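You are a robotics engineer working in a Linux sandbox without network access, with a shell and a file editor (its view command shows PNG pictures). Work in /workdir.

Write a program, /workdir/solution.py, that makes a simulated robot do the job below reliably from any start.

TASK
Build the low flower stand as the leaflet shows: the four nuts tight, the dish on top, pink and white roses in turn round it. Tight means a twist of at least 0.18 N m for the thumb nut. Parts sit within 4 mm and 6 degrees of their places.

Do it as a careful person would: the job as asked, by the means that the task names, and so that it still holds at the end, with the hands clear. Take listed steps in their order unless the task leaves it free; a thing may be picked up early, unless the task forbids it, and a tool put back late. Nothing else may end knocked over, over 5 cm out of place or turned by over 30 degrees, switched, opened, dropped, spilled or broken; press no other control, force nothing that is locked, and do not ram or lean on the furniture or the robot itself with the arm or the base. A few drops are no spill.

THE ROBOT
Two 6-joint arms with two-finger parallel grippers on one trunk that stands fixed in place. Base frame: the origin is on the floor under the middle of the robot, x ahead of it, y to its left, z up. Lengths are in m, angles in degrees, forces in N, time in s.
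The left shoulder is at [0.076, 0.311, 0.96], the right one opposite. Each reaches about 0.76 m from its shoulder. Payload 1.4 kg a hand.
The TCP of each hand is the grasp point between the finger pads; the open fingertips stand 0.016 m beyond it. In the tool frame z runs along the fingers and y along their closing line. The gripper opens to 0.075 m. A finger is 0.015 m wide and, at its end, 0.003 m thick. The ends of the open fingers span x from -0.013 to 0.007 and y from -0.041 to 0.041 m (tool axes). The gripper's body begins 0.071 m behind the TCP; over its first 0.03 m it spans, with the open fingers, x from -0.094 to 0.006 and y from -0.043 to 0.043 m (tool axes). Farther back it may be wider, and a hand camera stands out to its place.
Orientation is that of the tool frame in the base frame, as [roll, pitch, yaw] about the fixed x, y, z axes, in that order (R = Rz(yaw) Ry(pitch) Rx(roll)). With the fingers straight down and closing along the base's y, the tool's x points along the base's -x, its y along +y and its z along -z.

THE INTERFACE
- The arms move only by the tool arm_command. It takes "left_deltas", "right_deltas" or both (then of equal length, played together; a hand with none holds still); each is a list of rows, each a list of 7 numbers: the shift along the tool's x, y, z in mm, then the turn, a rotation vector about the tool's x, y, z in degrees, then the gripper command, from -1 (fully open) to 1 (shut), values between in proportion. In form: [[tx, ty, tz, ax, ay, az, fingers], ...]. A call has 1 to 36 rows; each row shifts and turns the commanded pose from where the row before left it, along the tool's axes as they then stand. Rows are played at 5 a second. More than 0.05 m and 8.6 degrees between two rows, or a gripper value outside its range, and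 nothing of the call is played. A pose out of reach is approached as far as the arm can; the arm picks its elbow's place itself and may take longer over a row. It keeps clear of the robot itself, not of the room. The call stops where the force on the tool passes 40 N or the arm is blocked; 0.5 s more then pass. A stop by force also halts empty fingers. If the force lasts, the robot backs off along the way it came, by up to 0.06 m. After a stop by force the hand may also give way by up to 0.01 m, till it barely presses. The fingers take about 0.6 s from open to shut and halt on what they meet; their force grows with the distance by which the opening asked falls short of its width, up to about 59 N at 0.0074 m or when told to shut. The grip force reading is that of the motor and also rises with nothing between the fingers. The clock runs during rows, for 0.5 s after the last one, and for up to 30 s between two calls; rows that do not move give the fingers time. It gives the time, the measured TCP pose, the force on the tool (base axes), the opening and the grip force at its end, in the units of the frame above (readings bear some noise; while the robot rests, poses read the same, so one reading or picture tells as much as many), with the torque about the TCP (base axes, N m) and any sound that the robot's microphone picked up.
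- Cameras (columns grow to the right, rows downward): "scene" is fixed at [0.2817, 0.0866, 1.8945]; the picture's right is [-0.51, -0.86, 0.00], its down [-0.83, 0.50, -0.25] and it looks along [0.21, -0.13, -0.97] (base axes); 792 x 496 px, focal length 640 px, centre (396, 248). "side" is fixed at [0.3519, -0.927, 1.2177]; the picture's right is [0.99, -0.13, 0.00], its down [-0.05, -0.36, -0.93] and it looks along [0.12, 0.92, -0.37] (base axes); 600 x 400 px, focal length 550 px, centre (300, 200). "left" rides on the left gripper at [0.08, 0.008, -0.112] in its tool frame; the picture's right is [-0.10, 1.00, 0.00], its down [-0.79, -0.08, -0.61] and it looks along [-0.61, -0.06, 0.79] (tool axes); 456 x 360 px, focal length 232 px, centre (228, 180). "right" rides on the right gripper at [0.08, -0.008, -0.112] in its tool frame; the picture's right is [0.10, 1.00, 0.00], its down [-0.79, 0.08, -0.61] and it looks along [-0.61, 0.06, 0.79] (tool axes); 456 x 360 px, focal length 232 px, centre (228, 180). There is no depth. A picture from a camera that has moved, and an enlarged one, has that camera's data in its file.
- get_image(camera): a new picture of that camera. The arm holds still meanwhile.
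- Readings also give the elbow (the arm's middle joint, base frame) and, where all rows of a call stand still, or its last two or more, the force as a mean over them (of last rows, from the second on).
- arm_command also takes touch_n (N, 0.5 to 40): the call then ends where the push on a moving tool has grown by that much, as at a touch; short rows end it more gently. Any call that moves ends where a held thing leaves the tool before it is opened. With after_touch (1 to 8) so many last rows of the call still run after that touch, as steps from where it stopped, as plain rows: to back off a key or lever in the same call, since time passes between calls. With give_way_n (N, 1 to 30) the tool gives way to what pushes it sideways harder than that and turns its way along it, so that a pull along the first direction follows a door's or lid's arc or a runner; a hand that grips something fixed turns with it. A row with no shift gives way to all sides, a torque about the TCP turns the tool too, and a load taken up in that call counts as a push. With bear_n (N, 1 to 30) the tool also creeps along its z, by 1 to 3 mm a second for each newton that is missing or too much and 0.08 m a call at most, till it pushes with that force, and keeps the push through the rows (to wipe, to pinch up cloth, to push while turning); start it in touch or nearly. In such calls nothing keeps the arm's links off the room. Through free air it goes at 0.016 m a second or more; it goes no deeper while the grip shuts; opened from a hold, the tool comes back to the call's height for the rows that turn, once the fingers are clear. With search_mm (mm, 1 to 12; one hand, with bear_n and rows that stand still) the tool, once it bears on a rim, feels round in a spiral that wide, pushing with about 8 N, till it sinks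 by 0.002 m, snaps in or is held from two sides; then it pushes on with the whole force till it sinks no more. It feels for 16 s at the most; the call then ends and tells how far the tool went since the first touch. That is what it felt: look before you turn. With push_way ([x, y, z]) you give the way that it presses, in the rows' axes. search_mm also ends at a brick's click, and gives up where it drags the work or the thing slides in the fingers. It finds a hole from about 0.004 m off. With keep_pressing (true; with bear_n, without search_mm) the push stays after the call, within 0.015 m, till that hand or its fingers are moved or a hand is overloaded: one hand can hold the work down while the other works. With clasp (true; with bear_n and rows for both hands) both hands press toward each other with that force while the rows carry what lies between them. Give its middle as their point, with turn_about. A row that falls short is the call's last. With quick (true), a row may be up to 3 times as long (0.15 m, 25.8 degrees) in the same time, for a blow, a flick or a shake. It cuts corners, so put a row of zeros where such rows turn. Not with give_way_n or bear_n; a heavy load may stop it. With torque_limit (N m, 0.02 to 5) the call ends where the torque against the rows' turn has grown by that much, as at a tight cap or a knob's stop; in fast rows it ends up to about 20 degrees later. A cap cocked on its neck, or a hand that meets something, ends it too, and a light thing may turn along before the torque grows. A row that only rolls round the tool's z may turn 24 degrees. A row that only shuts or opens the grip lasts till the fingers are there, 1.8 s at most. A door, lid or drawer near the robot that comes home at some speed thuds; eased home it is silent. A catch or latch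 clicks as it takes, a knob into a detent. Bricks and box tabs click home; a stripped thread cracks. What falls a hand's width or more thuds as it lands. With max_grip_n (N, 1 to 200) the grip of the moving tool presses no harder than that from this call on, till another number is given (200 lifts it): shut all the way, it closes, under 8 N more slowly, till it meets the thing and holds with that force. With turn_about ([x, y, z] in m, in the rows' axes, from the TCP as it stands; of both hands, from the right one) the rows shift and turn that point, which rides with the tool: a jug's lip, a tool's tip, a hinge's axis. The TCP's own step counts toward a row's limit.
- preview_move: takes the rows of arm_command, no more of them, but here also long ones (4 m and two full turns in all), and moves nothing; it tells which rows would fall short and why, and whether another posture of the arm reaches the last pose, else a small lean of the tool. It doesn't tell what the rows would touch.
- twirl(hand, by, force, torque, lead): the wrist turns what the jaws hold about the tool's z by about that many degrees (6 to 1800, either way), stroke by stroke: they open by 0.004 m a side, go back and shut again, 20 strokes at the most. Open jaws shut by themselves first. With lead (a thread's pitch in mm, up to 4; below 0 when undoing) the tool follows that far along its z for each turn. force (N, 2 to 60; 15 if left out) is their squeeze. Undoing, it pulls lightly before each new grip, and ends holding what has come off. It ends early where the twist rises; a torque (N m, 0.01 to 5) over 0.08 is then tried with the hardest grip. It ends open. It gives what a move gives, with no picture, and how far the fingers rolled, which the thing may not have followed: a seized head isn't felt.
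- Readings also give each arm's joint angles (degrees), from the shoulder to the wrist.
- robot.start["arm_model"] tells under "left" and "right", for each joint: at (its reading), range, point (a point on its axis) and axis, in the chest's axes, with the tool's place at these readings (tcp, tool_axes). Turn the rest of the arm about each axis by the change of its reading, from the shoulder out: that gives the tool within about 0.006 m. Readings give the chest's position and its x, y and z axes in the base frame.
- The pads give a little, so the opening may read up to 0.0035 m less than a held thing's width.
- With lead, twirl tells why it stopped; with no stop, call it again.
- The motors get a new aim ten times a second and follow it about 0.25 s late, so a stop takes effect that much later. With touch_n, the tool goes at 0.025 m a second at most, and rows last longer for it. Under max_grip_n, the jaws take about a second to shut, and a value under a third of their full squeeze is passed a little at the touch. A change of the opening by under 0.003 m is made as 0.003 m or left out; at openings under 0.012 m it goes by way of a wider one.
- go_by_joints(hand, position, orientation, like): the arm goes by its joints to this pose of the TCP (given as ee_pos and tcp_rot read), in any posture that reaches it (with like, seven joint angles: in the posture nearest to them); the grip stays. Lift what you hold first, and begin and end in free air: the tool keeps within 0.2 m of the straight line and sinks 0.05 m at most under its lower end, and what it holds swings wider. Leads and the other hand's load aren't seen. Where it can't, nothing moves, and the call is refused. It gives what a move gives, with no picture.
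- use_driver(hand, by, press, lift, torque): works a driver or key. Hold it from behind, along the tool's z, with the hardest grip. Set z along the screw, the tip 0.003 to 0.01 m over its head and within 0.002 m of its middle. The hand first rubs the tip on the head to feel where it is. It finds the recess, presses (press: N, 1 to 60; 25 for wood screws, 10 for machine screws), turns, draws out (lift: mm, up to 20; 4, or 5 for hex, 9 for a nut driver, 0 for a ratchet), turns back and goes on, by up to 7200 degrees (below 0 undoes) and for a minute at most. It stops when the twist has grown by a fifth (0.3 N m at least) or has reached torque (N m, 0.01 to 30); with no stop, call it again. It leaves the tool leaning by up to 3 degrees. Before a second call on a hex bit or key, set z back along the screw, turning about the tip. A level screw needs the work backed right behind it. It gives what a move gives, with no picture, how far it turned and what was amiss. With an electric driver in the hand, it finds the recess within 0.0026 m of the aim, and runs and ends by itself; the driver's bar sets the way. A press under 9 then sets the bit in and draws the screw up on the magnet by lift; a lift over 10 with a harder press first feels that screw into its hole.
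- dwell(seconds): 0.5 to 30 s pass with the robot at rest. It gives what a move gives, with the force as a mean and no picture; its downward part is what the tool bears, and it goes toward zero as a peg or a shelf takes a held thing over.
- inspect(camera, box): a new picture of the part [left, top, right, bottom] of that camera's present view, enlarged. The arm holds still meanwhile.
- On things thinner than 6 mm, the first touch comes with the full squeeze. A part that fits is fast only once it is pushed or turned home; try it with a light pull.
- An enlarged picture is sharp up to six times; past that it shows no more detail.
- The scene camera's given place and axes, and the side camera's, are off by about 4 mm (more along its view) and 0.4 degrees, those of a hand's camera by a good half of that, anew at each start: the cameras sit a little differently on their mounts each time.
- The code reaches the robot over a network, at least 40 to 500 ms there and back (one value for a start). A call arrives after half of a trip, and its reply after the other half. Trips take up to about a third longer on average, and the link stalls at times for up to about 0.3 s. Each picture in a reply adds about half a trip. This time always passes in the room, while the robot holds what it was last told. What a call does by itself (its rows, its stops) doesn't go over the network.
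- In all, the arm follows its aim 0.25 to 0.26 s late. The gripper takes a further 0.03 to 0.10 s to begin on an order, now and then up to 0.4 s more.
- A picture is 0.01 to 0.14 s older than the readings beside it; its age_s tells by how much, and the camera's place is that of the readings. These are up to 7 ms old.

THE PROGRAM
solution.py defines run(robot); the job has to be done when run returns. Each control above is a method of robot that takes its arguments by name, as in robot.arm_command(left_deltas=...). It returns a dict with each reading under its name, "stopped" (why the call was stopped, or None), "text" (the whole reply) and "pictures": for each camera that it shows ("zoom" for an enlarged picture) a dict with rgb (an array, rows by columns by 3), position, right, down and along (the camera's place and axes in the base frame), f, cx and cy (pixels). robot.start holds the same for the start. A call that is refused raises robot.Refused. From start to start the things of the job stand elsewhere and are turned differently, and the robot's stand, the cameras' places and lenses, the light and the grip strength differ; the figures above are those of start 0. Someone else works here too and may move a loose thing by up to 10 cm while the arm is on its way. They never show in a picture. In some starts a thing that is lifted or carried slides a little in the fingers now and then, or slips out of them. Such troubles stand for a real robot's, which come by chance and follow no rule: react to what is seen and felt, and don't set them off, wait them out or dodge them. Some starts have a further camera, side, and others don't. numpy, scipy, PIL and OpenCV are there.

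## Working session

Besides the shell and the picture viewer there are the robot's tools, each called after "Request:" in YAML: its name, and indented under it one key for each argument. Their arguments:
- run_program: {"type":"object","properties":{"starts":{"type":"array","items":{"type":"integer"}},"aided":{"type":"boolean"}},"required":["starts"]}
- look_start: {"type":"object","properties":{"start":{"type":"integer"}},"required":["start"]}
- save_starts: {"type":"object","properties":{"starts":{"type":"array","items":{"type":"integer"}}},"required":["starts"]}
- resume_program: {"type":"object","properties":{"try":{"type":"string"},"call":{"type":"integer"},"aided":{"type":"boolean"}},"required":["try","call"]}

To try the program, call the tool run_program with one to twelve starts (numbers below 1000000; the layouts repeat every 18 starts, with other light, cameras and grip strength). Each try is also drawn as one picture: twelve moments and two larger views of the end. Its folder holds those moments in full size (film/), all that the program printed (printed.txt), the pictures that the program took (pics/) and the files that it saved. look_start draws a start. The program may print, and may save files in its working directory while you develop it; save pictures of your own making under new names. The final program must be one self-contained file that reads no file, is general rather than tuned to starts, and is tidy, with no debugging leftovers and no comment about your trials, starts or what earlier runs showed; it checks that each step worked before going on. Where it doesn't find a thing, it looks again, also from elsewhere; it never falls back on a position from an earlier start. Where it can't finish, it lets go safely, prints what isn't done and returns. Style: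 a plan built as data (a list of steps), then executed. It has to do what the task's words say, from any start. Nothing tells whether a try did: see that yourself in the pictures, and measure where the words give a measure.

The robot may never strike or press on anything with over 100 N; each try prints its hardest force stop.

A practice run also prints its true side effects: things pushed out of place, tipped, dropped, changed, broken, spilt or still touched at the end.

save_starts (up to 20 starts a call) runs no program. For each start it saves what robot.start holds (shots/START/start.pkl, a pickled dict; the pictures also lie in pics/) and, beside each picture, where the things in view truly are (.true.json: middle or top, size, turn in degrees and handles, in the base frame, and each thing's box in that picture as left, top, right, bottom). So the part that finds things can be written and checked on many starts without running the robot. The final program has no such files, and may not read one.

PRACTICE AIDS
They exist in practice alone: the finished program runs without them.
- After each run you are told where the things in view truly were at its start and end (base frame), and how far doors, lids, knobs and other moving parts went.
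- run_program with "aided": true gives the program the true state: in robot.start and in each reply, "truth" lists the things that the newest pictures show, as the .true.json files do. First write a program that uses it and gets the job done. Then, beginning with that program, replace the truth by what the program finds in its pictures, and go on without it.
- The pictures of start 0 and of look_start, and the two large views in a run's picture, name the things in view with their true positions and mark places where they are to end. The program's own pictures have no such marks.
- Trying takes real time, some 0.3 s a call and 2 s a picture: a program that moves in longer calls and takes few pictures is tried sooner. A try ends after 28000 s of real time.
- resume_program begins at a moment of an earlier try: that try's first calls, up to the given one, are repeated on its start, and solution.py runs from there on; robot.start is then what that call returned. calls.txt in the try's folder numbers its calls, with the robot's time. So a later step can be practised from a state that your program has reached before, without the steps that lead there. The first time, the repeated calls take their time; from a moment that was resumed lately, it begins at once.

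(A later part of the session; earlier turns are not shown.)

```bash
cd /workdir; cat dev/work.py
```

```text
# ---------------------------------------------------------------- taking and placing

# Where on the fingers (tool x, z) the part's axis lies and how high on the part (mm), its width there and
# the opening to come with (mm), the squeeze and the part's weight (N), the tilts that may be used (degrees),
# the most that the hand may tilt over the table and the angle after which the part looks the same (degrees),
# how far it is lifted free, and how far it can slide in the fingers without leaving them (mm).
Grip = collections.namedtuple("Grip", "pinch height width opening squeeze weight tilts steepest period lift slide")
STEP = 7.5
AZIMUTHS = np.arange(0, 360, STEP)
GRIPS = {
    "post": Grip((0, 3), 82, 12, 30, 59, 0.6, range(61, 77, 3), 48, 90, 51, 75),
    "plate": Grip((6, 13), 7, 36, 56, 59, 2.7, range(35, 56, 3), 56, 90, 35, 8),
    "nut": Grip((6, 14), 5, 25, 42, 25, 0.7, range(30, 56, 5), 48, STEP, 25, 0),
    "dish": Grip((0, 3), 92, 40, 55, 30, 2.6, range(45, 76, 5), 80, 45, 30, 0),
    "rose": Grip((0, 6), 47, 38, 50, 15, 0.1, range(40, 76, 5), 48, STEP, 35, 0),
}
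FALLEN = {
    "post": GRIPS["post"]._replace(pinch=(-2, 13), tilts=range(61, 141, 6)),
    "nut": GRIPS["nut"]._replace(pinch=(0, 10), height=7, tilts=range(-54, 140, 8)),
    "dish": GRIPS["dish"]._replace(tilts=range(5, 86, 10)),
    "rose": GRIPS["rose"]._replace(tilts=range(40, 140, 8)),
}
BY_THE_FOOT = Grip((-3, 10), 9, 67.6, 75, 59, 2.6, range(126, 145, 6), 58, STEP, 30, 0)
BY_THE_STEM = Grip((0, 11), 22, 6.6, 24, 15, 0.1, [*range(100, 180, 10), *range(-180, -65, 10)], 48, STEP, 35, 0)
# These only serve to bring a part that lies awkwardly out onto the open table.
LAST_RESORTS = {
    "post": [FALLEN["post"]._replace(opening=24, tilts=[*range(60, 150, 10), *range(-130, -25, 10)])],
    "plate": [GRIPS["plate"]._replace(pinch=(0, 11), height=13, opening=50, tilts=range(-20, 91, 10))],
    "nut": [FALLEN["nut"]._replace(opening=35, tilts=range(-180, 180, 10))],
    "dish": [BY_THE_FOOT._replace(tilts=range(-170, -95, 10)), GRIPS["dish"]._replace(tilts=range(-50, 1, 10))],
    "rose": [GRIPS["rose"]._replace(opening=47, tilts=range(-180, 180, 10)), BY_THE_STEM],
}
Option = collections.namedtuple("Option", "ease arm part grip grasp")


def grips_for(part, T):
    """The grips for a part at T. An overturned dish is taken by its foot."""
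    if part.name == "dish" and lean_of(T) > 90 * DEG:
        return [BY_THE_FOOT]
    return [FALLEN.get(part.name, GRIPS[part.name]) if lean_of(T) > 20 * DEG else GRIPS[part.name]]


def hold(grip, azimuth, tilt):
    """The hand's pose in the frame of the part that it holds, from angles in degrees."""
    R = hand(azimuth * DEG, tilt * DEG, np.zeros(3))[:3, :3]
    return pose(R, (UP * grip.height - R @ (grip.pinch[0], 0, grip.pinch[1])) * MM)


def backed(T, distance):
    return shifted(T, -distance * T[:3, 2])


def around(p, radius, low, high):
    return p + np.array([(a * radius, b * radius, z) for a, b in CORNERS for z in (low, high)])


def astray(part):
    """Whether a part is loose, but doesn't stand on the table."""
    return not part.holder and (lean_of(part.T) > 3 * DEG or part.p[2] > TABLE + 2 * MM)


def release_pose(part, place, grip, grasp):
    """The pose in which a part is let go at a place. On the table it lies, or leans as far as the hand needs."""
    if place[2, 3] > TABLE + 1 * MM:
        return place
    tilt = math.atan2(-grasp[2, 0], -grasp[2, 2]) / DEG
    usual, toppled = RESTS[part.name][0], -max(rest for rest in RESTS[part.name] if rest < 180)
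    lean = tilt - np.clip(tilt - (usual if tilt > (usual + toppled) / 2 - 12 else toppled), -25, grip.steepest)
    return part.shape.rested(place[:3, :3] @ rot(grasp[:3, 1] * lean * DEG), place[:3, 3] + UP * 3 * MM * (abs(lean) > 1))


def resting_pose(part, T):
    """How a part comes to rest on the table when it is let go at T."""
    lean = min(RESTS[part.name], key=lambda rest: abs(rest * DEG - lean_of(T))) * DEG
    R = rot(unit(np.cross(UP, T[:3, 2])) * (lean - lean_of(T))) @ T[:3, :3]
    return part.shape.rested(R, np.append(apply(T, part.shape.bounds[0])[:2], TABLE))


class Handling:
    """Chooses how to hold parts, takes them, and brings them to a pose."""

    def __init__(self, room):
        self.room = room
        self.whim = 0.0  # how much chance has a say in the choice of a grasp, so that a new try differs from the last

    def ease(self, arm, part, H, opening):
        """How easily the hand gets to H, where it holds the part, and away: 0 or less if not at all."""
        grip, room = GRIPS[part.name], self.room
        halfway, lifted, highest = (shifted(H, UP * rise * MM) for rise in (grip.lift / 2, grip.lift, grip.lift + grip.slide))
        if any(arm.chain.leeway(arm.chain.angles(X)) < 0 for X in (H, lifted)):
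            return -1.0
        qs = [arm.solve(X) for X in (H, backed(H, 0.02), backed(H, 0.05), halfway, lifted)]
        leeway = min(arm.chain.leeway(q) for q in qs)
        if leeway < 2 * DEG:
            return -1.0
        gap = room.clearance(arm, qs, opening * MM, [part] + room.other(arm).bodies, False,
                             slack=grip.height < 10 or H[2, 3] < TABLE + 0.025).min()
        ease = min(gap / (10 * MM), leeway / (12 * DEG), 1.0) + 0.1 * gap / 0.03 + 0.1 * leeway
        ease *= 1 if arm.chain.leeway(arm.solve(highest)) > 2 * DEG else 0.7
        return ease * DICE.uniform(1 - self.whim, 1) if gap > 0 else -1.0

    def headroom(self, arm, H):
        """How far the hand can rise straight from H, up to the length by which its part may slide."""
        rises = np.linspace(0, arm.grip.slide * MM, 6)
        qs = [arm.solve(shifted(H, UP * rise)) for rise in rises[1:]]
        gaps = self.room.clearance(arm, qs, arm.opening, self.room.other(arm).bodies, False)
        return rises[np.argmin([arm.chain.leeway(q) > 2 * DEG and gap > 4 * MM for q, gap in zip(qs, gaps)] + [False])]

    def arcs(self, arm, nut, place, grasp):
        """From each azimuth, how many degrees a hand with this grasp can turn a nut at that place clockwise."""
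        qs = {i: arm.solve(spun(place, azimuth) @ grasp) for i, azimuth in enumerate(AZIMUTHS)}
        qs = {i: q for i, q in qs.items() if arm.chain.leeway(q) > 4 * DEG}
        free = np.zeros(len(AZIMUTHS), bool)
        if qs:
            free[list(qs)] = self.room.clearance(arm, list(qs.values()), 46 * MM, [nut] + self.room.other(arm).bodies,
                                                 False, 0.012, True) > 6 * MM
        return STEP * np.array([min(np.argmin(np.roll(free, -i - 1)[::-1]) - 1, 20) for i in range(len(free))])

    def placings(self, arm, part, place, grip, grasp, turns):
        """How easily a hand with this grasp holds the part at the place, turned by each of these angles."""
        eases = np.array([self.ease(arm, part, release_pose(part, spun(place, turn), grip, grasp) @ grasp, grip.width + 10)
                          for turn in turns])
        if part.name == "nut" and place[2, 3] > TABLE + 0.1:
            return np.minimum(1.5 * eases, self.arcs(arm, part, place, grasp) / 150)
        return eases

    def choose(self, arm, part, T, place, grips=None):
        """The easiest way for this arm to take the part from T to the place."""
        best = Option(-1.0, arm, part, None, None)
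        azimuths = AZIMUTHS[AZIMUTHS % (90 if part.name == "post" else STEP) == 0]
        for grip, tilt in [(grip, tilt) for grip in grips or grips_for(part, T) for tilt in grip.tilts]:
            liking = max(1 - 0.008 * abs(tilt - GRIPS[part.name].tilts[0]), 0.3)
            grasps = [hold(grip, azimuth, tilt) for azimuth in azimuths]
            taking = np.array([self.ease(arm, part, T @ grasp, grip.opening) for grasp in grasps])
            if taking.max() * liking > max(best.ease, 0):
                placing = self.placings(arm, part, place, grip, grasps[0], azimuths)
                placing = np.array([placing[(azimuths - azimuth) % grip.period == 0].max() for azimuth in azimuths])
                eases = liking * np.minimum(taking, placing) * (0.8 + 0.2 * np.maximum(taking, placing).clip(0, 1))
                if eases.max() > best.ease:
                    best = Option(eases.max(), arm, part, grip, grasps[np.argmax(eases)])
        return best

    def handiest(self, parts, place, grips=None):
        """The best of all ways to bring one of these parts to the place."""
        options = []
        for arm, part in sorted(itertools.product(self.room.arms, parts), key=lambda pair: norm(pair[0].chain.origin - pair[1].p)):
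            options.append(self.choose(arm, part, part.T, place, grips))
            if options[-1].ease > 0.5 + self.whim:
                break
        best = max(options, key=lambda option: option.ease)
        LOG('option', best.part.name, best.arm.side, round(best.ease, 2), best.part.p, round(lean_of(best.part.T) / DEG), 'to', place[:3, 3], best.grip and (best.grip.height, best.grip.opening, round(math.atan2(-best.grasp[2, 0], -best.grasp[2, 2]) / DEG)))
        return best

    def facings(self, arm, place):
        """The poses in which the arm can hold its part at the place, the easiest first."""
        grasp = inv(arm.held.seat)
        turns = np.arange(0, 360, arm.grip.period if place[2, 3] > TABLE + 1 * MM else STEP)
        eases = self.placings(arm, arm.held, place, arm.grip, grasp, turns)
        return [release_pose(arm.held, spun(place, turns[i]), arm.grip, grasp) for i in np.argsort(-eases) if eases[i] > 0]

    def holding(self):
        return next((arm for arm in self.room.arms if arm.held), None)

    def fetch(self, parts, place):
        """Get one of these parts into a hand that can bring it to the place. Returns the arm and the part's goal."""
        parts = list(filter(astray, parts)) or parts
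        for _ in range(6):
            if not self.holding():
                option = self.handiest(parts, place)
                if option.ease <= 0:
                    self.relay(parts, place)
                    continue
                self.take(option)
            arm = self.holding()
            goals = self.facings(arm, place)
            if goals:
                return arm, goals[0]
            self.relay([arm.held], place)
        raise Trouble(f"no arm can bring a {parts[0].name} to its place")

    def relay(self, parts, place=None):
        """Set one of these parts down on the table, where an arm can take it on to the place or stand it up."""
        room, name = self.room, parts[0].name

        def handy(T):
            onward = place if lean_of(T) < (RESTS[name][0] + 60) * DEG else upright((*T[:2, 3], TABLE))
            return place is None or any(self.choose(arm, parts[0], T, onward).ease > 0.1 for arm in room.arms)

        for T in itertools.islice((T for T in room.free_places(parts[0])[:100:2] if RESTS[name][0] or handy(T)), 10):
            if not self.holding():
                option = self.handiest(parts, T)
                if option.grip is None:
                    option = self.handiest(parts, T, LAST_RESORTS[name])
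                if option.grip is None:
                    break
                if option.ease <= 0:
                    continue
                self.take(option)
            arm = self.holding()
            goals = self.facings(arm, T)
            for goal in goals[::len(goals) // 10 + 1]:
                if handy(resting_pose(arm.held, goal)):
                    LOG('RELAY', arm.held.name, goal[:3, 3], round(lean_of(goal) / DEG))
                    return self.set_down(arm, goal)
        raise Trouble(f"no arm can bring a {name} to its place")

    def set_down(self, arm, goal):
        """Let the held part down on the table, and see where it has come to rest."""
        room, part = self.room, arm.held
        room.travel(arm, shifted(goal, UP * (0.02 + arm.slide * max(goal[2, 2], 0))) @ inv(part.seat))
        room.look([arm], None, {part: doubt(2, 2)})
        self.sink(arm, goal, 1.0)
        self.let_go(arm, None)
        if part.name == "dish" and astray(part):
            arm.glide(backed(arm.hand.T, 0.05), 0.005)
        part.lost = True
        room.review()

    def grip(self, option):
        """Close in on a part by the hand's own camera, and shut the fingers on it."""
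        room, (_, arm, part, grip, grasp) = self.room, option
        room.park(room.other(arm))
        arm.open_to(grip.opening * MM)
        room.travel(arm, backed(part.T @ grasp, 0.05))
        rack = part.holder if part.holder and part.holder.name in CONTENTS else part
        free = {rack: doubt(3, 4, 3, 3) if astray(part) else doubt(2, 1, 0.01, 0.01)}
        free.setdefault(part, doubt(0.7, 1, 0.01, 0.5))
        for distance in (0.015, 0):
            counts = room.look([arm], around(np.append((part.T @ grasp)[:2, 3] if astray(part) else part.p[:2], part.p[2]), 0.06, 0, 0.1), free)
            seen, found = np.sum([tally(counts, body=body) for body in room.family(rack)], axis=0)
            if found < max(8, {"nut": 0.25, "rose": 0.3}.get(part.name, 0.4) * seen):
                part.lost = not part.holder
                raise Trouble(f"the {part.name} is not where it was")
            arm.glide(backed(part.T @ grasp, distance))
        arm.settle(part.T @ grasp, 1.5 * MM)
        LOG('settle miss', twist_to(arm.hand.T, part.T @ grasp) / U, arm.trim / DEG)
        arm.shut(grip.squeeze)
        LOG('shut', arm.opening, arm.reply[arm.side + '_gripper_force'], twist_to(arm.hand.T, part.T @ grasp) / U)
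        if abs(arm.opening - (grip.width - 1) * MM) > 4 * MM:
            raise Trouble(f"the {part.name} is not between the fingers")
        part.T = shifted(part.T, -arm.hand.T[:3, 1] * apply(inv(arm.hand.T), apply(part.T, UP * grip.height * MM))[1])
        arm.carry(part, grip)

    def take(self, option):
        arm = option.arm
        self.grip(option)
        lifted = shifted(arm.hand.T, UP * arm.grip.lift * MM)
        arm.glide(shifted(lifted, UP * self.headroom(arm, lifted)), 0.006)
        LOG('lifted', arm.opening, arm.reply[arm.side + '_gripper_force'])

    def sight(self, arm, points, unsure=1.0):
        """Measure the held part against the stand round these points, from both hands. Returns whether it shows."""
        room = self.room
        counts = room.look([arm, room.other(arm)], points, {arm.held: doubt(1.2 * unsure, unsure)})
        seen, found = np.sum([tally(counts, body=body) for body in room.outlined(room.named("base")[0])], axis=0)
        if found < 0.35 * seen:
            raise Trouble("the stand is not where it was")
        seen, found = tally(counts, body=arm.held)
        return found > max(12, 0.45 * seen)

    def allow_for_slide(self, arm, points):
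        """See whether a post has slid in the fingers; what looks so is checked before another background."""
        post, room = arm.held, self.room
        slide = room.slide_of(arm) if post.name == "post" else 0.0
        for _ in range(2):
            if slide == math.inf and self.shift(arm, [UP * 0.03, UP * 0.015]):
< truncated lines 269-423 >
... found = tally(room.look([arm, room.other(arm)], points, {part: doubt(1.0, 1.0)}), body=part)
        LOG('left', part.name, found, seen)
        if found < 0.3 * seen or not self.sits(part, goal, 1.5):
            part.ride(None)
            raise Trouble(f"the {part.name} has not stayed in its place")
        part.T = spun(goal, wrap(yaw_of(part.T) - yaw_of(goal)) / DEG * (part.name == "dish"))

    def take_stock(self):
        """Find the things, and how the hands and their cameras truly lie."""
        room = self.room
        for arm in room.arms:
            room.park(arm)
            room.find_fingers(arm)
        room.survey()
        for arm in room.arms:
            room.calibrate(arm)
        self.sockets = sorted(SOCKETS, key=lambda socket: -norm(apply(self.base.T, socket)[:2]))

    def fit_post(self, number):
        """Set a post's lowest corner into the socket, push it into the socket's corner, and stand it up there."""
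        place = self.on_base(self.sockets[number] + UP * SOCKET_FLOOR)
        if self.fitted("post", place):
            return
        arm, goal = self.fetch(self.loose("post"), place)
        post, mouth = arm.held, shifted(goal, UP * (SOCKET_TOP - SOCKET_FLOOR))
        points = around(mouth[:3, 3], 0.02, -0.02, 0.06)
        self.carry(arm, shifted(mouth, UP * 0.015), points)

        def leaning(corner, inside, lean, height):
            R = rot(np.cross(UP, unit(corner)) * lean * DEG)
            return pose(R @ mouth[:3, :3], mouth[:3, 3] + (corner * (6 - inside) + UP * height - R @ corner * 6) * MM)

        corners = sorted((mouth[:3, :3] @ (a, b, 0) for a, b in CORNERS), key=lambda way: way @ arm.hand.T[:3, 2])
        for corner in [way for way in corners if self.fits(arm, leaning(way, 3, 10, 2))][:2] * 2:
            self.hover(arm, leaning(corner, 3, 10, 3), points, 1.5 * MM)
            self.press(arm, [(leaning(corner, 3, 10, -1), -1.5 * s * UP) for s in (0.3, 0.6, 1, 1, 1)]
                       + [(leaning(corner, 3 - 3 * s, 10, -2), 1.3 * s * corner - 1.5 * UP) for s in (0.2, 0.4, 0.6, 0.8, 1, 1, 1, 1)]
                       + [(leaning(corner, 0, 10 - 10 * s, -3), (1.3 - 0.5 * s) * corner - (1.5 + s) * UP) for s in np.linspace(0.1, 1, 10)]
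                       + [(leaning(corner, 0, 0, -5), s * corner - 2.5 * UP) for s in (0.55, 0.3, 0, 0, 0)])
            miss = twist_to(mouth, post.T)
            LOG('entered', miss / U)
            if miss[2] < -5 * MM and norm(miss[:2]) < 8 * MM:
                self.sink(arm, goal, 4)
                if self.sight(arm, points) and self.sits(post, goal):
                    return self.leave(arm, self.base, goal, points)
            self.raise_to(arm, shifted(mouth, UP * 0.014), points)
        raise Trouble("the post does not go into its socket")

    def lay_plate(self):
        place = self.on_base(UP * (SOCKET_FLOOR + SHOULDER))
        if not self.fitted("plate", place):
            arm, goal = self.fetch(self.loose("plate"), place)
            points = around(goal[:3, 3], 0.085, -0.04, 0.03)
            self.carry(arm, shifted(goal, UP * 0.026), points)
            self.lower(arm, goal, STUD_TIP - SHOULDER, points, 3)
            self.leave(arm, self.base, goal, points)

    def start_nut(self, place):
        """Set a nut on its stud and give it its first turn. Returns the arm, which is still round the nut."""
        arm, goal = self.fetch(self.loose("nut"), shifted(place, UP * THREAD))
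        nut, points = arm.held, around(place[:3, 3], 0.03, -0.02, 0.03)
        self.carry(arm, shifted(goal, UP * 0.02), points)
        self.lower(arm, goal, STUD_TIP - SHOULDER - PLATE_TOP - THREAD, points, 1.5)
        grasp = inv(nut.seat)
        path = self.swing(arm, goal, grasp, 0, -max(self.arcs(arm, nut, goal, grasp)[0], STEP))
        self.make_room(arm, path)
        arm.follow(path, force=-1.5 * UP)
        arm.release(self.base)
        nut.T = goal
        return arm

    def swing(self, arm, T, grasp, start, end):
        return [arm.solve(spun(T, azimuth) @ grasp) for azimuth in np.linspace(start, end, int(abs(end - start) / 8) + 2)]

    def make_room(self, arm, path):
        if self.room.clearance(arm, path, 46 * MM, self.room.things, False).min() < 15 * MM:
            self.room.park(self.room.other(arm))

    def nut_height(self, arm, nut, place):
        """How far the nut stands above its seat."""
        nut.T, helper = upright((*place[:2, 3], nut.p[2])), self.room.other(arm)
        for unsure in (1.5, 4):
            counts = self.room.look([arm] + [helper] * (not self.room.parked(helper)), around(place[:3, 3], 0.04, -0.03, 0.03),
                                    {nut: doubt(unsure / 3, 1, unsure)})
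            seen, found = tally(counts, body=nut)
            LOG('height', twist_to(place, nut.T)[:5] / U[:5], seen, found)
            if found > max(10, 0.4 * seen):
                return nut.p[2] - place[2, 3]
        nut.ride(None)
        raise Trouble("the nut is not seen on its stud")

    def best_stroke(self, arms, nut, place):
        """The longest stroke on a nut: its arc, arm, grasp and first pose."""
        grip, level, strokes = GRIPS["nut"]._replace(pinch=(5, 15)), shifted(place, UP * 1 * MM), []
        for arm, tilt in itertools.product(arms, grip.tilts):
            arcs = self.arcs(arm, nut, level, hold(grip, 0, tilt))
            strokes.append((arcs.max(), arm, hold(grip, 0, tilt), spun(level, AZIMUTHS[np.argmax(arcs)])))
        return max(strokes, key=lambda stroke: stroke[0] * DICE.uniform(1 - self.whim, 1))

    def screw_nut(self, number):
        """Run a nut down in light strokes, and tighten it with the hardest grip."""
        room, place = self.room, self.on_base(self.sockets[number] + UP * (SOCKET_FLOOR + SHOULDER + PLATE_TOP))
        starter = None if self.fitted("nut", place) else self.start_nut(place)
        nut = self.fitted("nut", place)
        arc, arm, grasp, start = self.best_stroke(room.arms, nut, place)
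        if starter and self.best_stroke([starter], nut, place)[0] >= 0.7 * arc:
            arc, arm, grasp, start = self.best_stroke([starter], nut, place)
        LOG('arc', arm.side, round(math.atan2(-grasp[2, 0], -grasp[2, 2]) / DEG), round(wrap(yaw_of(start)) / DEG), arc)
        if arc < 3 * STEP:
            raise Trouble("no hand has room to turn the nut")
        if arm is not starter or arm.hand.T[2, 0] > -0.3:
            self.withdraw()
            arm.open_to(46 * MM)
            entry = max((spun(start, -turn) @ grasp for turn in np.arange(0, arc, STEP)), key=lambda H: self.ease(arm, nut, H, 46))
            room.travel(arm, backed(entry, 0.04))
            self.nut_height(arm, nut, place)
            arm.glide(entry)
        self.make_room(arm, self.swing(arm, start, grasp, 0, -arc))
        height = nut.p[2] - place[2, 3]
        for stroke in range(int(10 * 360 / arc)):
            if stroke % 4 == 3:
                height = self.nut_height(arm, nut, place)
            arm.open_to(46 * MM, later=True)
            ahead = apply(inv(start), arm.hand.p + arm.hand.T[:3, 2])
            path = self.swing(arm, start, grasp, (math.atan2(ahead[1], ahead[0]) / DEG - 90) % -360 + 90, 0)
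            arm.follow(path, 0.06, quick=True, max_grip_n=200)
            LOG('back', twist_to(arm.pose_at(path[-1]), arm.hand.T) / U, arm.trim / DEG)
            arm.learn_trim(path[-1])
            arm.get_in_step(anyway=norm(arm.hand.p - arm.pose_at(path[-1])[:3, 3]) > 7 * MM)
            if height > 0.2 * MM:
                turn, starting = min(arc, 360 * height / PITCH), height > THREAD - 1 * MM
                arm.open_to((GRIPS["nut"].width - 2.5) * MM, later=True)
                path = self.swing(arm, start, grasp, 0, -turn)
                arm.follow(path, 0.033 if starting else 0.05, force=-(1.5 if starting else 0.3) * UP, quick=not starting)
                LOG('stroke', stroke, twist_to(arm.pose_at(path[-1]), arm.hand.T) / U, arm.wrench, arm.opening, arm.reply[arm.side + '_gripper_force'])
                height -= PITCH * turn / 360
                nut.T = shifted(place, UP * max(height, 0))
            elif self.tighten(arm, self.swing(arm, start, grasp, 0, -arc)):
                break
        else:
            raise Trouble("the nut does not get tight")
        arm.open_to(46 * MM)
        arm.glide(backed(arm.hand.T, 0.05))
        if abs(self.nut_height(arm, nut, place)) > 1.5 * MM:
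            raise Trouble("the nut is not down on the plate")
        nut.T = place

    def tighten(self, arm, path):
        """Turn along the path bit by bit with the hardest grip. Returns whether the twist has shown the nut tight."""
        arm.open_to(0, later=True)
        twists = []
        for q in path[1:]:
            if arm.play([q + arm.offset(q)]):
                return False
            LOG('  twist', arm.wrench, twist_to(arm.pose_at(q), arm.hand.T) / U, arm.opening)
            if arm.wrench[5] > TIGHT:
                arm.shiver(q, size=1.0, rows=6)
                LOG('  shivered', arm.wrench, twist_to(arm.pose_at(q), arm.hand.T) / U)
                twists.append(arm.wrench[5])
                if max(twists) > TIGHT or sum(twist > FAIRLY_TIGHT for twist in twists) > 1:
                    return True
        return False

    def set_dish(self):
        plate = self.room.named("plate")[0]
        place = plate.T @ upright(UP * PLATE_TOP)
        if not self.fitted("dish", place):
            arm, goal = self.fetch(self.loose("dish"), place)
            points = around(goal[:3, 3], 0.075, -0.01, 0.09)
            self.carry(arm, shifted(goal, UP * 0.036), points)
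            self.lower(arm, goal, BOSS_TOP - PLATE_TOP, points, 3)
            self.leave(arm, plate, goal, points)

    def square_dish(self):
        """The dish's pose, turned by whole holes to where its axes come nearest to the base's."""
        dish = self.room.named("dish")[0]
        return spun(dish.T, 45 * round(wrap(yaw_of(self.base.T) - yaw_of(dish.T)) / (45 * DEG)))

    def rose_place(self, number):
        return self.square_dish() @ upright(HOLES[number] + UP * (FOAM - STEM_DEPTH))

    def plant_rose(self, tint, number):
        room, dish = self.room, self.room.named("dish")[0]
        if not self.fitted("rose", self.rose_place(number)):
            arm, goal = self.fetch(self.loose("rose", tint), self.rose_place(number))
            seat, points = inv(dish.T) @ goal, around(goal[:3, 3], 0.04, 0.01, 0.09)
            self.carry(arm, shifted(goal, UP * (STEM_DEPTH + 0.012)), points)
            room.look([arm, room.other(arm)], around(dish.p, 0.085, -0.02, 0.09), {dish: doubt(0.5, 1.0, 0.01, 0.01)})
            LOG('dish', dish.p, wrap(yaw_of(dish.T) - yaw_of(self.base.T), 45 * DEG) / DEG)
            self.lower(arm, dish.T @ seat, STEM_DEPTH, points, 2)
            self.leave(arm, dish, dish.T @ seat, points)

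    def check_top(self):
        """Look the top over from both hands. Set in anew a rose that doesn't sit, and turn the dish true."""
        room, dish = self.room, self.room.named("dish")[0]
        points = around(dish.p, 0.085, -0.02, 0.1)
        for _ in range(4):
            for tint, number in ROSES:
                self.plant_rose(tint, number)
            for arm in room.arms:
                room.glance(arm, dish.p + UP * 0.03, 32, 0.3)
            seen, found = tally(room.look(room.arms, points, {dish: doubt(0.5, 2, 0.01, 0.01)}), body=dish)
            if found < max(40, 0.4 * seen):
                raise Trouble("the dish is not seen on the plate")
            seats = {rose: rose.seat for rose in room.named("rose")}
            counts = room.look(room.arms, points, {rose: doubt(1, 1, 2) for rose in seats})
            for rose, seat in seats.items():
                seen, found = tally(counts, body=rose)
                LOG('top rose', found, seen)
                if seen > 25 and (found < 0.2 * seen or not self.sits(rose, dish.T @ seat, 2)):
                    rose.ride(None)
                else:
                    rose.seat = seat
            error = wrap(yaw_of(self.base.T) - yaw_of(self.square_dish())) / DEG
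            LOG('top', error)
            if not all(rose.holder for rose in seats):
                room.review()
            elif abs(error) > 2:
                self.turn_dish(spun(dish.T, error), points)
            else:
                return
        raise Trouble("the top does not come right")

    def turn_dish(self, goal, points):
        """Turn the dish on its boss by the flower in its middle."""
        dish, plate = self.room.named("dish")[0], self.room.named("plate")[0]
        option = self.handiest([dish], goal)
        if option.ease <= 0:
            raise Trouble("no hand has room to turn the dish")
        self.grip(option)
        arm = option.arm
        arm.load = 0.0
        arm.shiver(arm.solve(upright(dish.p, yaw_of(goal)) @ inv(dish.seat)))
        self.let_go(arm, plate)
        dish.T = goal

    def do(self, action, *details):
        """Do a step; where it goes wrong, clear the view, look round and try another way. Returns whether it is done."""
        for attempt in range(8):
            self.whim = min(0.2 * attempt, 0.6)
            try:
                if attempt:
                    self.withdraw()
                if self.sockets:
                    self.room.review()
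                if attempt % 3 == 0 and attempt and self.holding():
                    self.relay([self.holding().held])
                action(self, *details)
                return True
            except (Trouble, self.room.robot.Refused, ValueError) as trouble:
                LOG('TROUBLE', trouble, '' if isinstance(trouble, Trouble) else __import__('traceback').format_exc())
                print("Trouble:", trouble)
        return False

    def clear_away(self):
        """Set down what is still in a hand, and park both."""
        self.withdraw()
        if self.holding():
            self.relay([self.holding().held])
            self.withdraw()


ROSES = [("pink", number) for number in (0, 2, 4, 6)] + [("white", number) for number in (1, 3, 5, 7)]
PLAN = [
    ("finding the things", Builder.take_stock),
    *[(f"post {number + 1}", Builder.fit_post, number) for number in range(4)],
    ("the plate", Builder.lay_plate),
    *[(f"nut {number + 1}", Builder.screw_nut, number) for number in range(4)],
    ("the dish", Builder.set_dish),
    *[(f"the {tint} rose in hole {number + 1}", Builder.plant_rose, tint, number) for tint, number in ROSES],
    ("the last check", Builder.check_top),
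]


def run(robot):
    builder = Builder(Room(robot))
    undone = list(itertools.dropwhile(lambda step: builder.do(*step[1:]), PLAN))
    for thing in builder.room.things:
        thing.lost = False
    if not builder.do(Builder.clear_away):
        print("The hands are not clear.")
    print("Not done: " + ", ".join(step[0] for step in undone) if undone else "The flower stand is built.")
```

```bash
cd /workdir; sed -n 265,425p dev/work.py
```

```text
        post, room = arm.held, self.room
        slide = room.slide_of(arm) if post.name == "post" else 0.0
        for _ in range(2):
            if slide == math.inf and self.shift(arm, [UP * 0.03, UP * 0.015]):
                room.watch(arm, points)
                slide = room.slide_of(arm)
        if slide == math.inf:
            raise Trouble("the post's foot is not seen to hang free")
        if abs(slide) > 4 * MM:
            step = 0.015 * unit(np.cross(UP, post.p - room.other(arm).camera.p))
            if self.shift(arm, [step, -step]):
                slide = np.median([0, slide, room.slide_of(arm)])
            post.T = post.T @ upright(-UP * slide)
            LOG('SLID', slide)

    def shift(self, arm, steps):
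        """Move the held part by the first of these steps that there is room for. Returns whether there is one."""
        for step in steps:
            if self.fits(arm, shifted(arm.held.T, step)):
                arm.glide(shifted(arm.hand.T, step))
                return True
        return False

    def check_hold(self, arm, points):
        """See how the held part lies in the fingers."""
        self.allow_for_slide(arm, points)
        if not (self.sight(arm, points, 2) or self.sight(arm, points, 3)):
            raise Trouble(f"the {arm.held.name} is not seen in the fingers")

    def fits(self, arm, T):
        """Whether the arm can hold its part at T."""
        q = arm.solve(T @ inv(arm.held.seat))
        return arm.chain.leeway(q) > 2 * DEG and self.room.clearance(arm, [q], arm.opening, load=False, slack=True)[0] > 2 * MM

    def carry(self, arm, T, points):
        """Bring the held part to T, high enough to clear the stand had it slid, with the other hand's camera on these points."""
        arm.slide = self.headroom(arm, T @ inv(arm.held.seat))
        self.room.travel(arm, shifted(T, UP * arm.slide) @ inv(arm.held.seat))
        if arm.held.name == "post":
            self.room.watch(arm, points)
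            self.allow_for_slide(arm, points)
            if self.fits(arm, T):
                arm.glide(T @ inv(arm.held.seat))
        self.room.watch(arm, points)
        self.check_hold(arm, points)

    def hover(self, arm, T, points, within):
        """Bring the held part to T, in free air, by what both hands' cameras show."""
        part = arm.held
        if not self.fits(arm, T):
            raise Trouble(f"the {part.name} lies badly in the fingers")
        arm.glide(T @ inv(part.seat), 0.005)
        for _ in range(5):
            arm.settle(T @ inv(part.seat), within, 3, part.seat)
            if norm(part.p - T[:3, 3]) > 15 * MM:
                raise Trouble(f"the {part.name} is held up on its way")
            self.sight(arm, points)
            miss = twist_to(part.T, T)
            LOG('hover', miss / U, arm.trim / DEG)
            if norm(miss[:2]) < 1.3 * within and abs(miss[2]) < 3.5 * MM and norm(miss[3:]) < 1.3 * DEG:
                return
        if norm(miss[:2]) > 3 * within or abs(miss[2]) > 7 * MM:
            raise Trouble(f"the {part.name} does not come to rest over its place")

    def press(self, arm, steps):
        """Go through (part pose, force) steps, pushing at the held part's foot."""
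        seat = arm.held.seat
        if arm.bear([(T @ inv(seat), force) for T, force in steps], seat[:3, 3]):
            raise Trouble(f"the {arm.held.name} met something")

    def sink(self, arm, goal, force):
        """Let the held part down to its goal, press it home, and ease off."""
        part = arm.held
        heights = np.linspace(part.p[2] - goal[2, 3], 0, int(abs(part.p[2] - goal[2, 3]) / (2 * MM)) + 2)
        self.press(arm, [(shifted(goal, UP * z), -UP * ramp(heights[0] - z, 8 * MM, 14 * MM)) for z in heights]
                   + [(goal, -force * s * UP) for s in (0.3, 0.6, 1, 1, 1, 1)])
        LOG('sunk', twist_to(goal, part.T) / U)
        arm.load = 0.0
        self.press(arm, [(shifted(goal, UP * (part.p[2] - goal[2, 3])), -force * s * UP) for s in (0.6, 0.3, 0.1, 0.1, 0.1)])

    def dips(self, arm, mouth):
        """Whether the held part goes past this pose under the lightest of pushes."""
        self.press(arm, [(shifted(mouth, -UP * depth * MM), np.zeros(3)) for depth in (-2, 0, 1, 2, 3, 4, 5, 6, 7, 8, 9, 9, 9)])
        LOG('dipped', twist_to(mouth, arm.held.T) / U)
        return arm.held.p[2] < mouth[2, 3] - 4 * MM

    def sits(self, part, goal, leniency=1.0):
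        miss = twist_to(goal, part.T) / leniency
        LOG('sits', part.name, miss * leniency / U)
        return norm(miss[:2]) < 4 * MM and -3.5 * MM < miss[2] < 1.8 * MM and norm(miss[3:5]) < 2.5 * DEG

    def raise_to(self, arm, T, points):
        """After a miss, lift the held part straight up to the height of T."""
        arm.load = arm.grip.weight
        for _ in range(2):
            arm.glide(shifted(arm.hand.T, UP * max(T[2, 3] - arm.held.p[2], 0)), 0.005)
            self.check_hold(arm, points)
            if arm.held.p[2] > T[2, 3] - 5 * MM:
                break

    def lower(self, arm, goal, height, points, force):
        """Let the held part down from that height onto its goal. A part that a miss would upset is tried lightly first."""
        part, mouth = arm.held, shifted(goal, UP * height)
        way = (1.1 if part.name == "rose" else 2.2) * MM * unit((part.p - arm.camera.p) * [1, 1, 0])
        for aside in (0 * way, 0 * way, way, -way, np.cross(UP, way), np.cross(way, UP)):
            self.hover(arm, shifted(mouth, aside + UP * 4 * MM), points, 1.0 * MM)
            if part.name != "rose" or self.dips(arm, shifted(mouth, aside)):
                self.sink(arm, shifted(goal, aside), force)
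                if self.sight(arm, points) and self.sits(part, goal):
                    return
            self.raise_to(arm, shifted(mouth, UP * 0.009), points)
        raise Trouble(f"the {part.name} does not go onto its place")

    def let_go(self, arm, holder):
        arm.release(holder)
        arm.open_to((arm.grip.width + 10) * MM)
        arm.glide(backed(arm.hand.T, 0.05))

    def withdraw(self):
        """Take both hands clear of the things, and the empty ones out of the way."""
        room = self.room
        for arm in sorted(room.arms, key=lambda arm: room.clearance(arm, [arm.q], arm.opening)[0]):
            arm.trim, arm.load = np.zeros(6), arm.grip.weight if arm.held else 0.0
            arm.get_in_step(anyway=True)
            if not arm.held and arm.opening > WIDE * (1 - arm.fingers) / 2 + 1.5 * MM:
                arm.open_to(arm.opening + 10 * MM)
            if room.clearance(arm, [arm.q], arm.opening)[0] < 5 * MM:
                arm.glide(shifted(arm.hand.T, UP * arm.grip.lift * MM) if arm.held else backed(arm.hand.T, 0.04))
            room.park(arm)


# ---------------------------------------------------------------- the steps of the leaflet

class Builder(Handling):
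    """Each step leaves alone what is done already, so that it can be tried again."""

    sockets = ()

    @property
    def base(self):
        return self.room.named("base")[0]

    def loose(self, name, tint=None):
        """The parts of a kind that are not yet in the stand."""
        return [part for part in self.room.named(name) if self.base not in part.lineage() and part.tint == tint]

    def fitted(self, name, place):
        """The part of that kind that the stand has at this place, or None."""
        return next((part for part in self.room.family(self.base) if part.name == name and norm(part.p - place[:3, 3]) < 0.015), None)

    def on_base(self, offset):
        return self.base.T @ upright(offset)

    def leave(self, arm, holder, goal, points):
        """Let go of the part, and see that it stays at its goal."""
        room, part = self.room, arm.held
        self.let_go(arm, holder)
        part.T = goal
        seen, found = tally(room.look([arm, room.other(arm)], points, {part: doubt(1.0, 1.0)}), body=part)
        LOG('left', part.name, found, seen)
        if found < 0.3 * seen or not self.sits(part, goal, 1.5):
```

```bash
cd /workdir; sed -n 1,290p dev/room.py
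```

```text
# ---------------------------------------------------------------- what stands where

ON_TABLE = doubt(5, 4, 0.01, 0.01)
DICE = np.random.default_rng(0)
CROWN = np.pad(circle(9, 12), ((0, 0), (0, 1)), constant_values=54) * MM
CONTENTS = {"post rack": ("post", POST_SLOTS), "rose rack": ("rose", ROSE_SLOTS)}


class Room:
    """The things on the table, as the cameras show them."""

    def __init__(self, robot):
        self.robot, self.things, self.tabletop, self.earlier = robot, [], None, None
        self.arms = [Arm(robot, "left"), Arm(robot, "right")]
        self.scene = Body("scene", None, camera_pose(robot.start["pictures"]["scene"]))
        self.lenses = {camera: View(robot.start["pictures"][camera.name], camera)
                       for camera in [self.scene] + [arm.camera for arm in self.arms]}

    def named(self, name):
        return [thing for thing in self.things if thing.name == name]

    def marks(self):
        """The things whose edges are known well enough to measure by."""
        return [thing for thing in self.things if thing.name != "leaflet" and not thing.lost]

    def other(self, arm):
        return self.arms[arm is self.arms[0]]

    def view(self, camera, points=None, border=12):
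        """A new picture, enlarged to these points if there are any."""
        screens = [arm.hand for arm in self.arms] + [arm.links for arm in self.arms if arm.camera is not camera]
        if points is None:
            return View(self.robot.get_image(camera=camera.name)["pictures"][camera.name], camera, screens)
        lens = self.lenses[camera]
        pixels = np.clip(lens.project(np.array(points)), 0, lens.size)
        half = lens.size / 2 * np.clip(((np.ptp(pixels, axis=0) + 2 * border) / lens.size).max(), 1 / 6, 1)
        middle = np.clip((pixels.min(0) + pixels.max(0)) / 2, half, lens.size - half)
        box = np.round(np.concatenate([middle - half, middle + half])).astype(int).tolist()
        return View(self.robot.inspect(camera=camera.name, box=box)["pictures"]["zoom"], camera, screens)

    def close_up(self, camera, things, border=12):
        return self.view(camera, np.vstack([apply(thing.T, thing.shape.surface) for thing in things]), border)

    def family(self, thing):
        return [body for body in self.things if thing in body.lineage()]

    def add(self, name):
        thing = Body(name, SHAPES[name], upright((0, 0, 0)))
        part, slots = CONTENTS.get(name, (None, []))
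        self.things += [thing] + [Body(part, SHAPES[part], upright(slot), thing) for slot in slots]
        return thing

    def outlined(self, thing):
        """A thing and what rides on it, but for the roses, whose petals have no set outline."""
        return [body for body in self.family(thing) if body is thing or body.name != "rose"]

    def find(self, thing, view, where=True):
        """Look for a thing that stands on the table. Returns whether it was found."""
        family, first, results = self.family(thing), thing.T, []
        for score, thing.T in spot(view, thing.name, [body for body in self.things if body not in family], where):
            turns = (0,) if thing.name == "nut" else range(-20, 25, 5) if thing.name == "dish" else (-3, 0, 3)
            seen, found = seek(view, thing, ON_TABLE, self.outlined(thing), self.things, view.pixels(10 * MM, thing.p),
                               [spun(thing.T, turn) for turn in turns], 2)
            results.append((score + found / (seen + 1) * (0.3 if thing.name == "nut" else 1), thing.T))
        score, T = max(results, key=lambda result: result[0], default=(0, None))
        LOG('find', thing.name, np.round([r[0] for r in results], 2))
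        thing.lost = score < (0.85 if thing.name == "nut" else 1.15)
        thing.T = first if thing.lost else T
        return not thing.lost

    def survey(self):
        """Find everything on the table, and the scene camera's height over the table with it."""
        view, given, self.things = self.view(self.scene), self.scene.p, []
        for name in ["dish", "base", "plate", "rose rack", "post rack"] + 4 * ["nut"]:
            self.find(self.add(name), view)
        loose = [thing for thing in self.things if not thing.holder]
        if sum(thing.lost for thing in loose) > 5:
            raise Trouble("the kit is not to be seen")
        middle = np.mean([thing.p for thing in loose if thing.name != "nut" and not thing.lost], axis=0)
        if not self.find(self.add("leaflet"), view, (norm(GRID) > norm(middle[:2])) & (norm(GRID - middle[:2]) < 0.5)):
            self.things.pop()
        for thing in [thing for thing in loose if thing.lost]:
            if not any(self.find(thing, other) for other in self.look_round(middle, [(55, 0.45), (40, 0.45)])):
                raise Trouble(f"the {thing.name} is not to be seen")
        self.park_both()
        views = [self.close_up(self.scene, self.family(thing)) for thing in loose if thing.name != "nut"]
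        views.append(self.close_up(self.scene, self.named("nut")))
        free = {self.scene: doubt(4, 0.4, height=20), **{thing: ON_TABLE for thing in loose}}
        counts = fit(views, [thing for thing in self.marks() if thing.name != "rose"], self.things, free, (6, 4, 3, 2, 1.5, 1.2))
        LOG('survey', [(t.name, tally(counts, body=t)) for t in loose], (self.scene.p - given) / MM)
        SHOW('survey', views, self.things)
        for arm in self.arms:
            arm.errors[11] += (self.scene.p - given)[2] / 2
        self.sort_roses()
        self.map_table(view)
        self.earlier = view.smooth

    def map_table(self, view):
        """List points on the tabletop, each with its distance from the edge: what shows dark or lies among the things."""
        points = np.dstack([GRID, np.full(GRID.shape[:2], TABLE)])
        dark, cells = tints(view.colours(view.project(points)))["dark"][::4, ::4] > 0.5, points[::4, ::4].reshape(-1, 3)
        rim = ConvexHull(np.vstack([apply(thing.T, thing.shape.surface)[:, :2] for thing in self.marks()])).equations
        among = ((cells[:, :2] @ rim[:, :2].T + rim[:, 2]).max(1) < 0).reshape(dark.shape)
        dark &= (view.shows(cells, [TRUNK]) & (norm(cells[:, :2]) > 0.32)).reshape(dark.shape)
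        areas = cv2.connectedComponents((dark | among).astype(np.uint8), connectivity=4)[1]
        depths = math.dist(*cells[:2]) * cv2.distanceTransform((areas == areas[among][0]).astype(np.uint8), cv2.DIST_L2, 5)
        self.tabletop = cells.reshape(*dark.shape, 3), depths

    def sort_roses(self):
        """The four reddest roses are the pink ones."""
        roses = self.named("rose")
        view = self.close_up(self.scene, self.named("rose rack"), 20)
        hues = np.array([view.hue(apply(rose.T, CROWN)) for rose in roses])
        redness = hues[:, 0] - hues[:, 1]
        LOG('redness', redness * 100)
        for rose, hue, value in zip(roses, hues, redness):
            rose.tint, rose.hue, rose.slot = "pink" if value > np.median(redness) else "white", hue, rose.seat

    def back_in_rack(self, rose):
        """Whether a rose that has gone astray shows by its colour in its slot; it then belongs to the rack again."""
        rack = self.named("rose rack")[0]
        view, crown = self.close_up(self.scene, [rack], 20), apply(rack.T @ rose.slot, CROWN)
        LOG('SLOT', norm(view.hue(crown) - rose.hue))
        if norm(view.hue(crown) - rose.hue) > 0.045 or not view.shows(crown, self.family(self.named("base")[0])).all():
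            return False
        rose.holder, rose.seat, rose.lost = rack, rose.slot, False
        return True

    def overview(self):
        self.park_both()
        return self.view(self.scene)

    def review(self):
        """Find anew the things that are no longer where they were."""
        view = self.overview()
        missing = [thing for thing in self.things if not (thing.holder or thing.name == "leaflet" or self.still_there(view, thing))]
        for thing in missing:
            (self.search if thing.name in RESTS else self.find_again)(self.overview(), thing)
            if thing.lost:
                raise Trouble(f"a {thing.name} is nowhere to be seen")
        if not missing:
            self.earlier = view.smooth

    def still_there(self, view, thing):
        """Whether a thing shows where it was, in this picture or a closer one, or too little of that place shows."""
        if thing.lost:
            return False
        seat, family = thing.seat, self.outlined(thing)
        seen, found = tally(fit([view], family, self.things, {thing: doubt(1.5, 0.4, 0.01, 0.01)}, (1.5, 1.2)))
        thing.seat = seat
        if seen >= 30 and found > 0.7 * seen:
            return True
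        closer = self.close_up(self.scene, family)
        seen, found = seek(closer, thing, doubt(5, 1, 0.01, 0.01), family, self.things, closer.pixels(7 * MM, thing.p))
        shows = found > (0.5 if thing.name in RESTS else 0.6) * seen
        if thing.name != "nut" or found < 0.6 * seen: LOG('  closer', thing.name, found, seen, twist_to(seat, thing.seat) / U)
        if seen < 30 or not shows:
            thing.seat = seat
        return seen < 30 or shows

    def find_again(self, view, thing):
        """Look for the base or a rack, with what it holds, near where it was."""
        before, family = thing.T, self.outlined(thing)
        guesses = [min((spun(T, turn) for turn in range(0, 360, LOOKS[thing.name][2])), key=lambda T: norm(twist_to(before, T)))
                   for _, T in spot(view, thing.name, [], norm(GRID - thing.p[:2]) < 0.16)]
        seek(view, thing, doubt(50, 15, 0.01, 0.01), family, self.things, view.pixels(0.11, thing.p),
             guesses + [spun(before, turn) for turn in range(-30, 31, 3)], 4)
        seen, found = tally(fit([self.close_up(self.scene, family)], family, self.things, {thing: ON_TABLE}, (6, 4, 3, 2, 1.5, 1.2)))
        LOG('FIND AGAIN', thing.name, twist_to(before, thing.T) / U, found, seen)
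        if found < max(40, 0.55 * seen):
            thing.T = before

    def search(self, view, part):
        """Look for a loose part where the scene has changed, then on the open table, then by its colour from both hands."""
        if part.name == "rose" and self.back_in_rack(part):
            return
        base, known = self.named("base")[0], [thing for thing in self.things if thing is not part and not thing.lost]

        def leads():
            yield view, norm(view.smooth - self.earlier), [thing for thing in known if thing.name in ("nut", "post")]
            yield view, 100 * (1 - tints(view.smooth)["dark"]), known
            for other in self.look_round(base.p, [(25, 0.33), (50, 0.4)]) if part.lost else ():
                yield other, 100 * dyed(part.name, other.smooth), [thing for thing in known if thing is not base]

        before = best = (0.52 if part.shape.size < 0.05 else 0.61, part.T)
        for lead in leads():
            best, part.T = max(best, self.search_in(*lead, part), key=lambda match: match[0]), before[1]
            if best[0] > 0.62:
                break
        part.T, part.lost = best[1], part.lost and best is before

    def search_in(self, view, oddness, cover, part):
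        """The best match for a part at the oddest places of the tabletop that these things don't cover."""
        grid = np.stack(np.meshgrid(*(np.arange(2, n, 4) for n in view.size)), -1)
        ground, (cells, depths) = view.on_level(grid, TABLE + 1 * MM).reshape(-1, 3), self.tabletop
        open_ground = (KDTree(cells[depths > 0.015]).query(ground)[0] < 0.012) & view.shows(ground, cover, -1)
        nearness = open_ground / (1 + (norm(ground[:, :2] - part.p[:2]) / 0.35) ** 2)
        oddness = np.float32(np.minimum(oddness, 100) * cv2.resize(nearness.reshape(grid.shape[:2]), oddness.shape[::-1]))
        size = view.pixels(part.shape.size, np.append(part.p[:2], TABLE))
        oddness = cv2.GaussianBlur(oddness, (0, 0), size / 2.5) - 0.7 * cv2.GaussianBlur(oddness, (0, 0), size)
        results, least = [(0, None)], max(oddness.max() / 3, 3)
        while len(results) < 7 and oddness.max() > least and max(share for share, _ in results) < 0.75:
            pixel = cv2.minMaxLoc(oddness)[3]
            LOG('  peak', pixel, round(oddness.max(), 1))
            cv2.circle(oddness, pixel, int(1.3 * size), 0, -1)
            results.append(self.identify(view, pixel, part))
        share, T = max(results, key=lambda result: result[0])
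        LOG('SEARCH', part.name, view.camera.name, np.round([r[0] for r in results], 2), None if T is None else (T[:3, 3].round(3), round(lean_of(T) / DEG)))
        return share, T

    def identify(self, view, pixel, part):
        """How well the part, in any way that it rests, matches what shows at that pixel; and its pose there."""
        others, shape = [thing for thing in self.things if thing is not part and not thing.lost], part.shape
        ray = np.linspace(view.camera.p, view.on_level(pixel, TABLE), 800)
        blocked = np.min([thing.shape.clearance(apply(inv(thing.T), ray), 0.01) for thing in others], axis=0) < 0
        floor = ray[np.argmax(blocked), 2] if blocked.any() else TABLE
        middle = view.on_level(pixel, floor + np.ptp(shape.surface[:, 2]) / 2 * (shape.size < 0.09))
        closer = self.view(view.camera, middle + 1.9 * shape.size * FACETS)
        spins = range(0, {"plate": 90, "dish": 45}.get(part.name, 1), 6)
        results = [(0.0, None)]
        for level, lean in itertools.product({floor, TABLE} if shape.size > 0.05 else [floor], RESTS[part.name] + PROPPED[part.name]):
            for bearing in range(0, 360 if lean % 180 else 1, 30):
                guesses = [shape.rested(rot(UP * (bearing + turn) * DEG) @ rot((0, lean * DEG, 0)) @ rot(UP * spin * DEG),
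                                        np.append(middle[:2], level)) for turn in ((0, -10, 10) if lean else (0,)) for spin in spins]
                part.T = guesses[0]
                unsure = doubt(30, 8, 0.1 * shape.size / MM, 6) if lean % 90 else doubt(30, 8, 0.01, 0.01)
                seen, found = seek(closer, part, unsure, [part], self.things, closer.pixels(0.7 * shape.size, middle), guesses, 1 if lean else 3)
                gaps = [thing.shape.clearance(apply(inv(thing.T) @ part.T, shape.surface), 0.01) for thing in others]
                if found > 15 and np.percentile(np.min(gaps, axis=0), 3) > -5 * MM:
                    share = found / (max(seen, 0.7 * len(closer.outline(part, [part])[0])) + 4) * self.credit(view, closer, part, others)
                    results.append((share - 0.04 * (lean > 0) - 0.06 * (lean in PROPPED[part.name]), part.T))
        LOG('  identify', pixel, round(floor - TABLE, 3), [(round(r[0], 2), round(lean_of(r[1]) / DEG)) for r in sorted(results[1:], key=lambda r: -r[0])[:5]])
        if results[1:]: part.T = max(results, key=lambda r: r[0])[1]; SHOW('identify', [closer], [part], self.things)
        return max(results, key=lambda result: result[0])

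    def credit(self, view, closer, part, others):
        """A small part has few edges, so their match counts by its colour and by how the scene has changed there."""
        core = apply(part.T, np.outer(np.linspace(0.1, 0.55, 8), UP) * part.shape.surface[:, 2].max())
        core = core[closer.shows(core, others)]
        if part.shape.size > 0.05 or not len(core):
            return 1.0
        credit = 0.3 + (1.0 if part.name == "rose" else 0.7) * dyed(part.name, closer.colours(closer.project(core))).mean()
        if view.camera is self.scene:
            x, y = np.clip(view.project(core).round(), 0, view.size - 1).astype(int).T
            credit *= 0.8 + 0.4 * ramp(norm(view.smooth[y, x] - self.earlier[y, x]), 12, 28).mean()
        return credit

    def free_places(self, part):
        """Poses on the table with room round them for the part, the handiest for both arms first."""
        cells, depths = (values[::3, ::3] for values in self.tabletop)
        spots, needed = cells[depths > 0] + 0.01 * UP, max(part.shape.size + 0.005, 0.05)
        spare = np.min([thing.shape.clearance(apply(inv(thing.T), spots), 0.15) for thing in self.things if thing is not part]
                       + [depths[depths > 0]], axis=0) - needed
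        costs = sum(np.maximum(norm(spots - arm.chain.origin), 0.5) ** 2 for arm in self.arms) - 5 * np.minimum(spare, 0.025)
        return [upright((*spots[i, :2], TABLE)) for i in np.argsort(costs) if spare[i] > 0]

    def slide_of(self, arm):
        """How far a held post has slid down: the other hand follows its colour to its end. Infinite if none shows."""
        post, helper, seat = arm.held, self.other(arm), arm.held.seat
        view, slide = self.view(helper.camera, apply(post.T, [UP * 0.06, -UP * 0.1]), 25), math.inf
        if self.lock(helper, view):
            seek(view, post, doubt(2, 0.5, 0.01, 1.5), [post], self.things, view.pixels(6 * MM, post.p))
            others = [thing for thing in self.things if thing is not post]
            depths = np.arange(-25 if view.shows(apply(post.T, UP * 0.025 + 0.007 * FACETS), others).all() else -10, 100, 0.5) * MM
            axis, across = apply(post.T, np.outer(depths, -UP)), unit(np.cross(post.T[:3, 2], post.p - view.camera.p))
            strip = cv2.blur(view.colours(view.project(axis[:, None] + np.outer(np.linspace(-5, 5, 21) * MM, across))), (1, 4))
            steps = np.percentile(norm(strip[8:] - strip[:-8]) / (strip[:-8].mean(2) + 40), 75, axis=1)
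            first = np.argmax(steps > 0.14)
            end = first + np.argmax(steps[first:first + 10]) + 4
            if steps[first] > 0.14 and view.shows(axis[:end + 8], others).all():
                slide = depths[end]
            LOG('slide', round(depths[end] / MM, 1), round(slide / MM, 1), round(steps[end - 4], 2))
            if slide > 4 * MM: SHOW('slid', [view], [post], self.things)
        post.seat, helper.hand.T = seat, helper.pose_at(helper.q)
        return slide

    def find_swung(self, views, part, covariance):
        """Search wider for a held part that matches badly: it may have swung in the fingers. Returns whether it has."""
        grasp, seat = part.holder.T, part.seat
        swing = 4 * DEG * np.append(np.cross(grasp[:3, 1], part.p - grasp[:3, 3]), grasp[:3, 1])
        unsure = 2 * covariance + np.outer(swing, swing)
        guesses = [grasp @ pose(rot((0, angle, 0)), np.zeros(3)) @ seat
                   for angle in np.linspace(-42, 42, 2 * int(part.shape.size / (3.5 * MM)) + 1) * DEG]

        def share():
            seen, found = tally(fit(views, [part], self.things, {part: unsure}))
            return found / (seen + 5)
```

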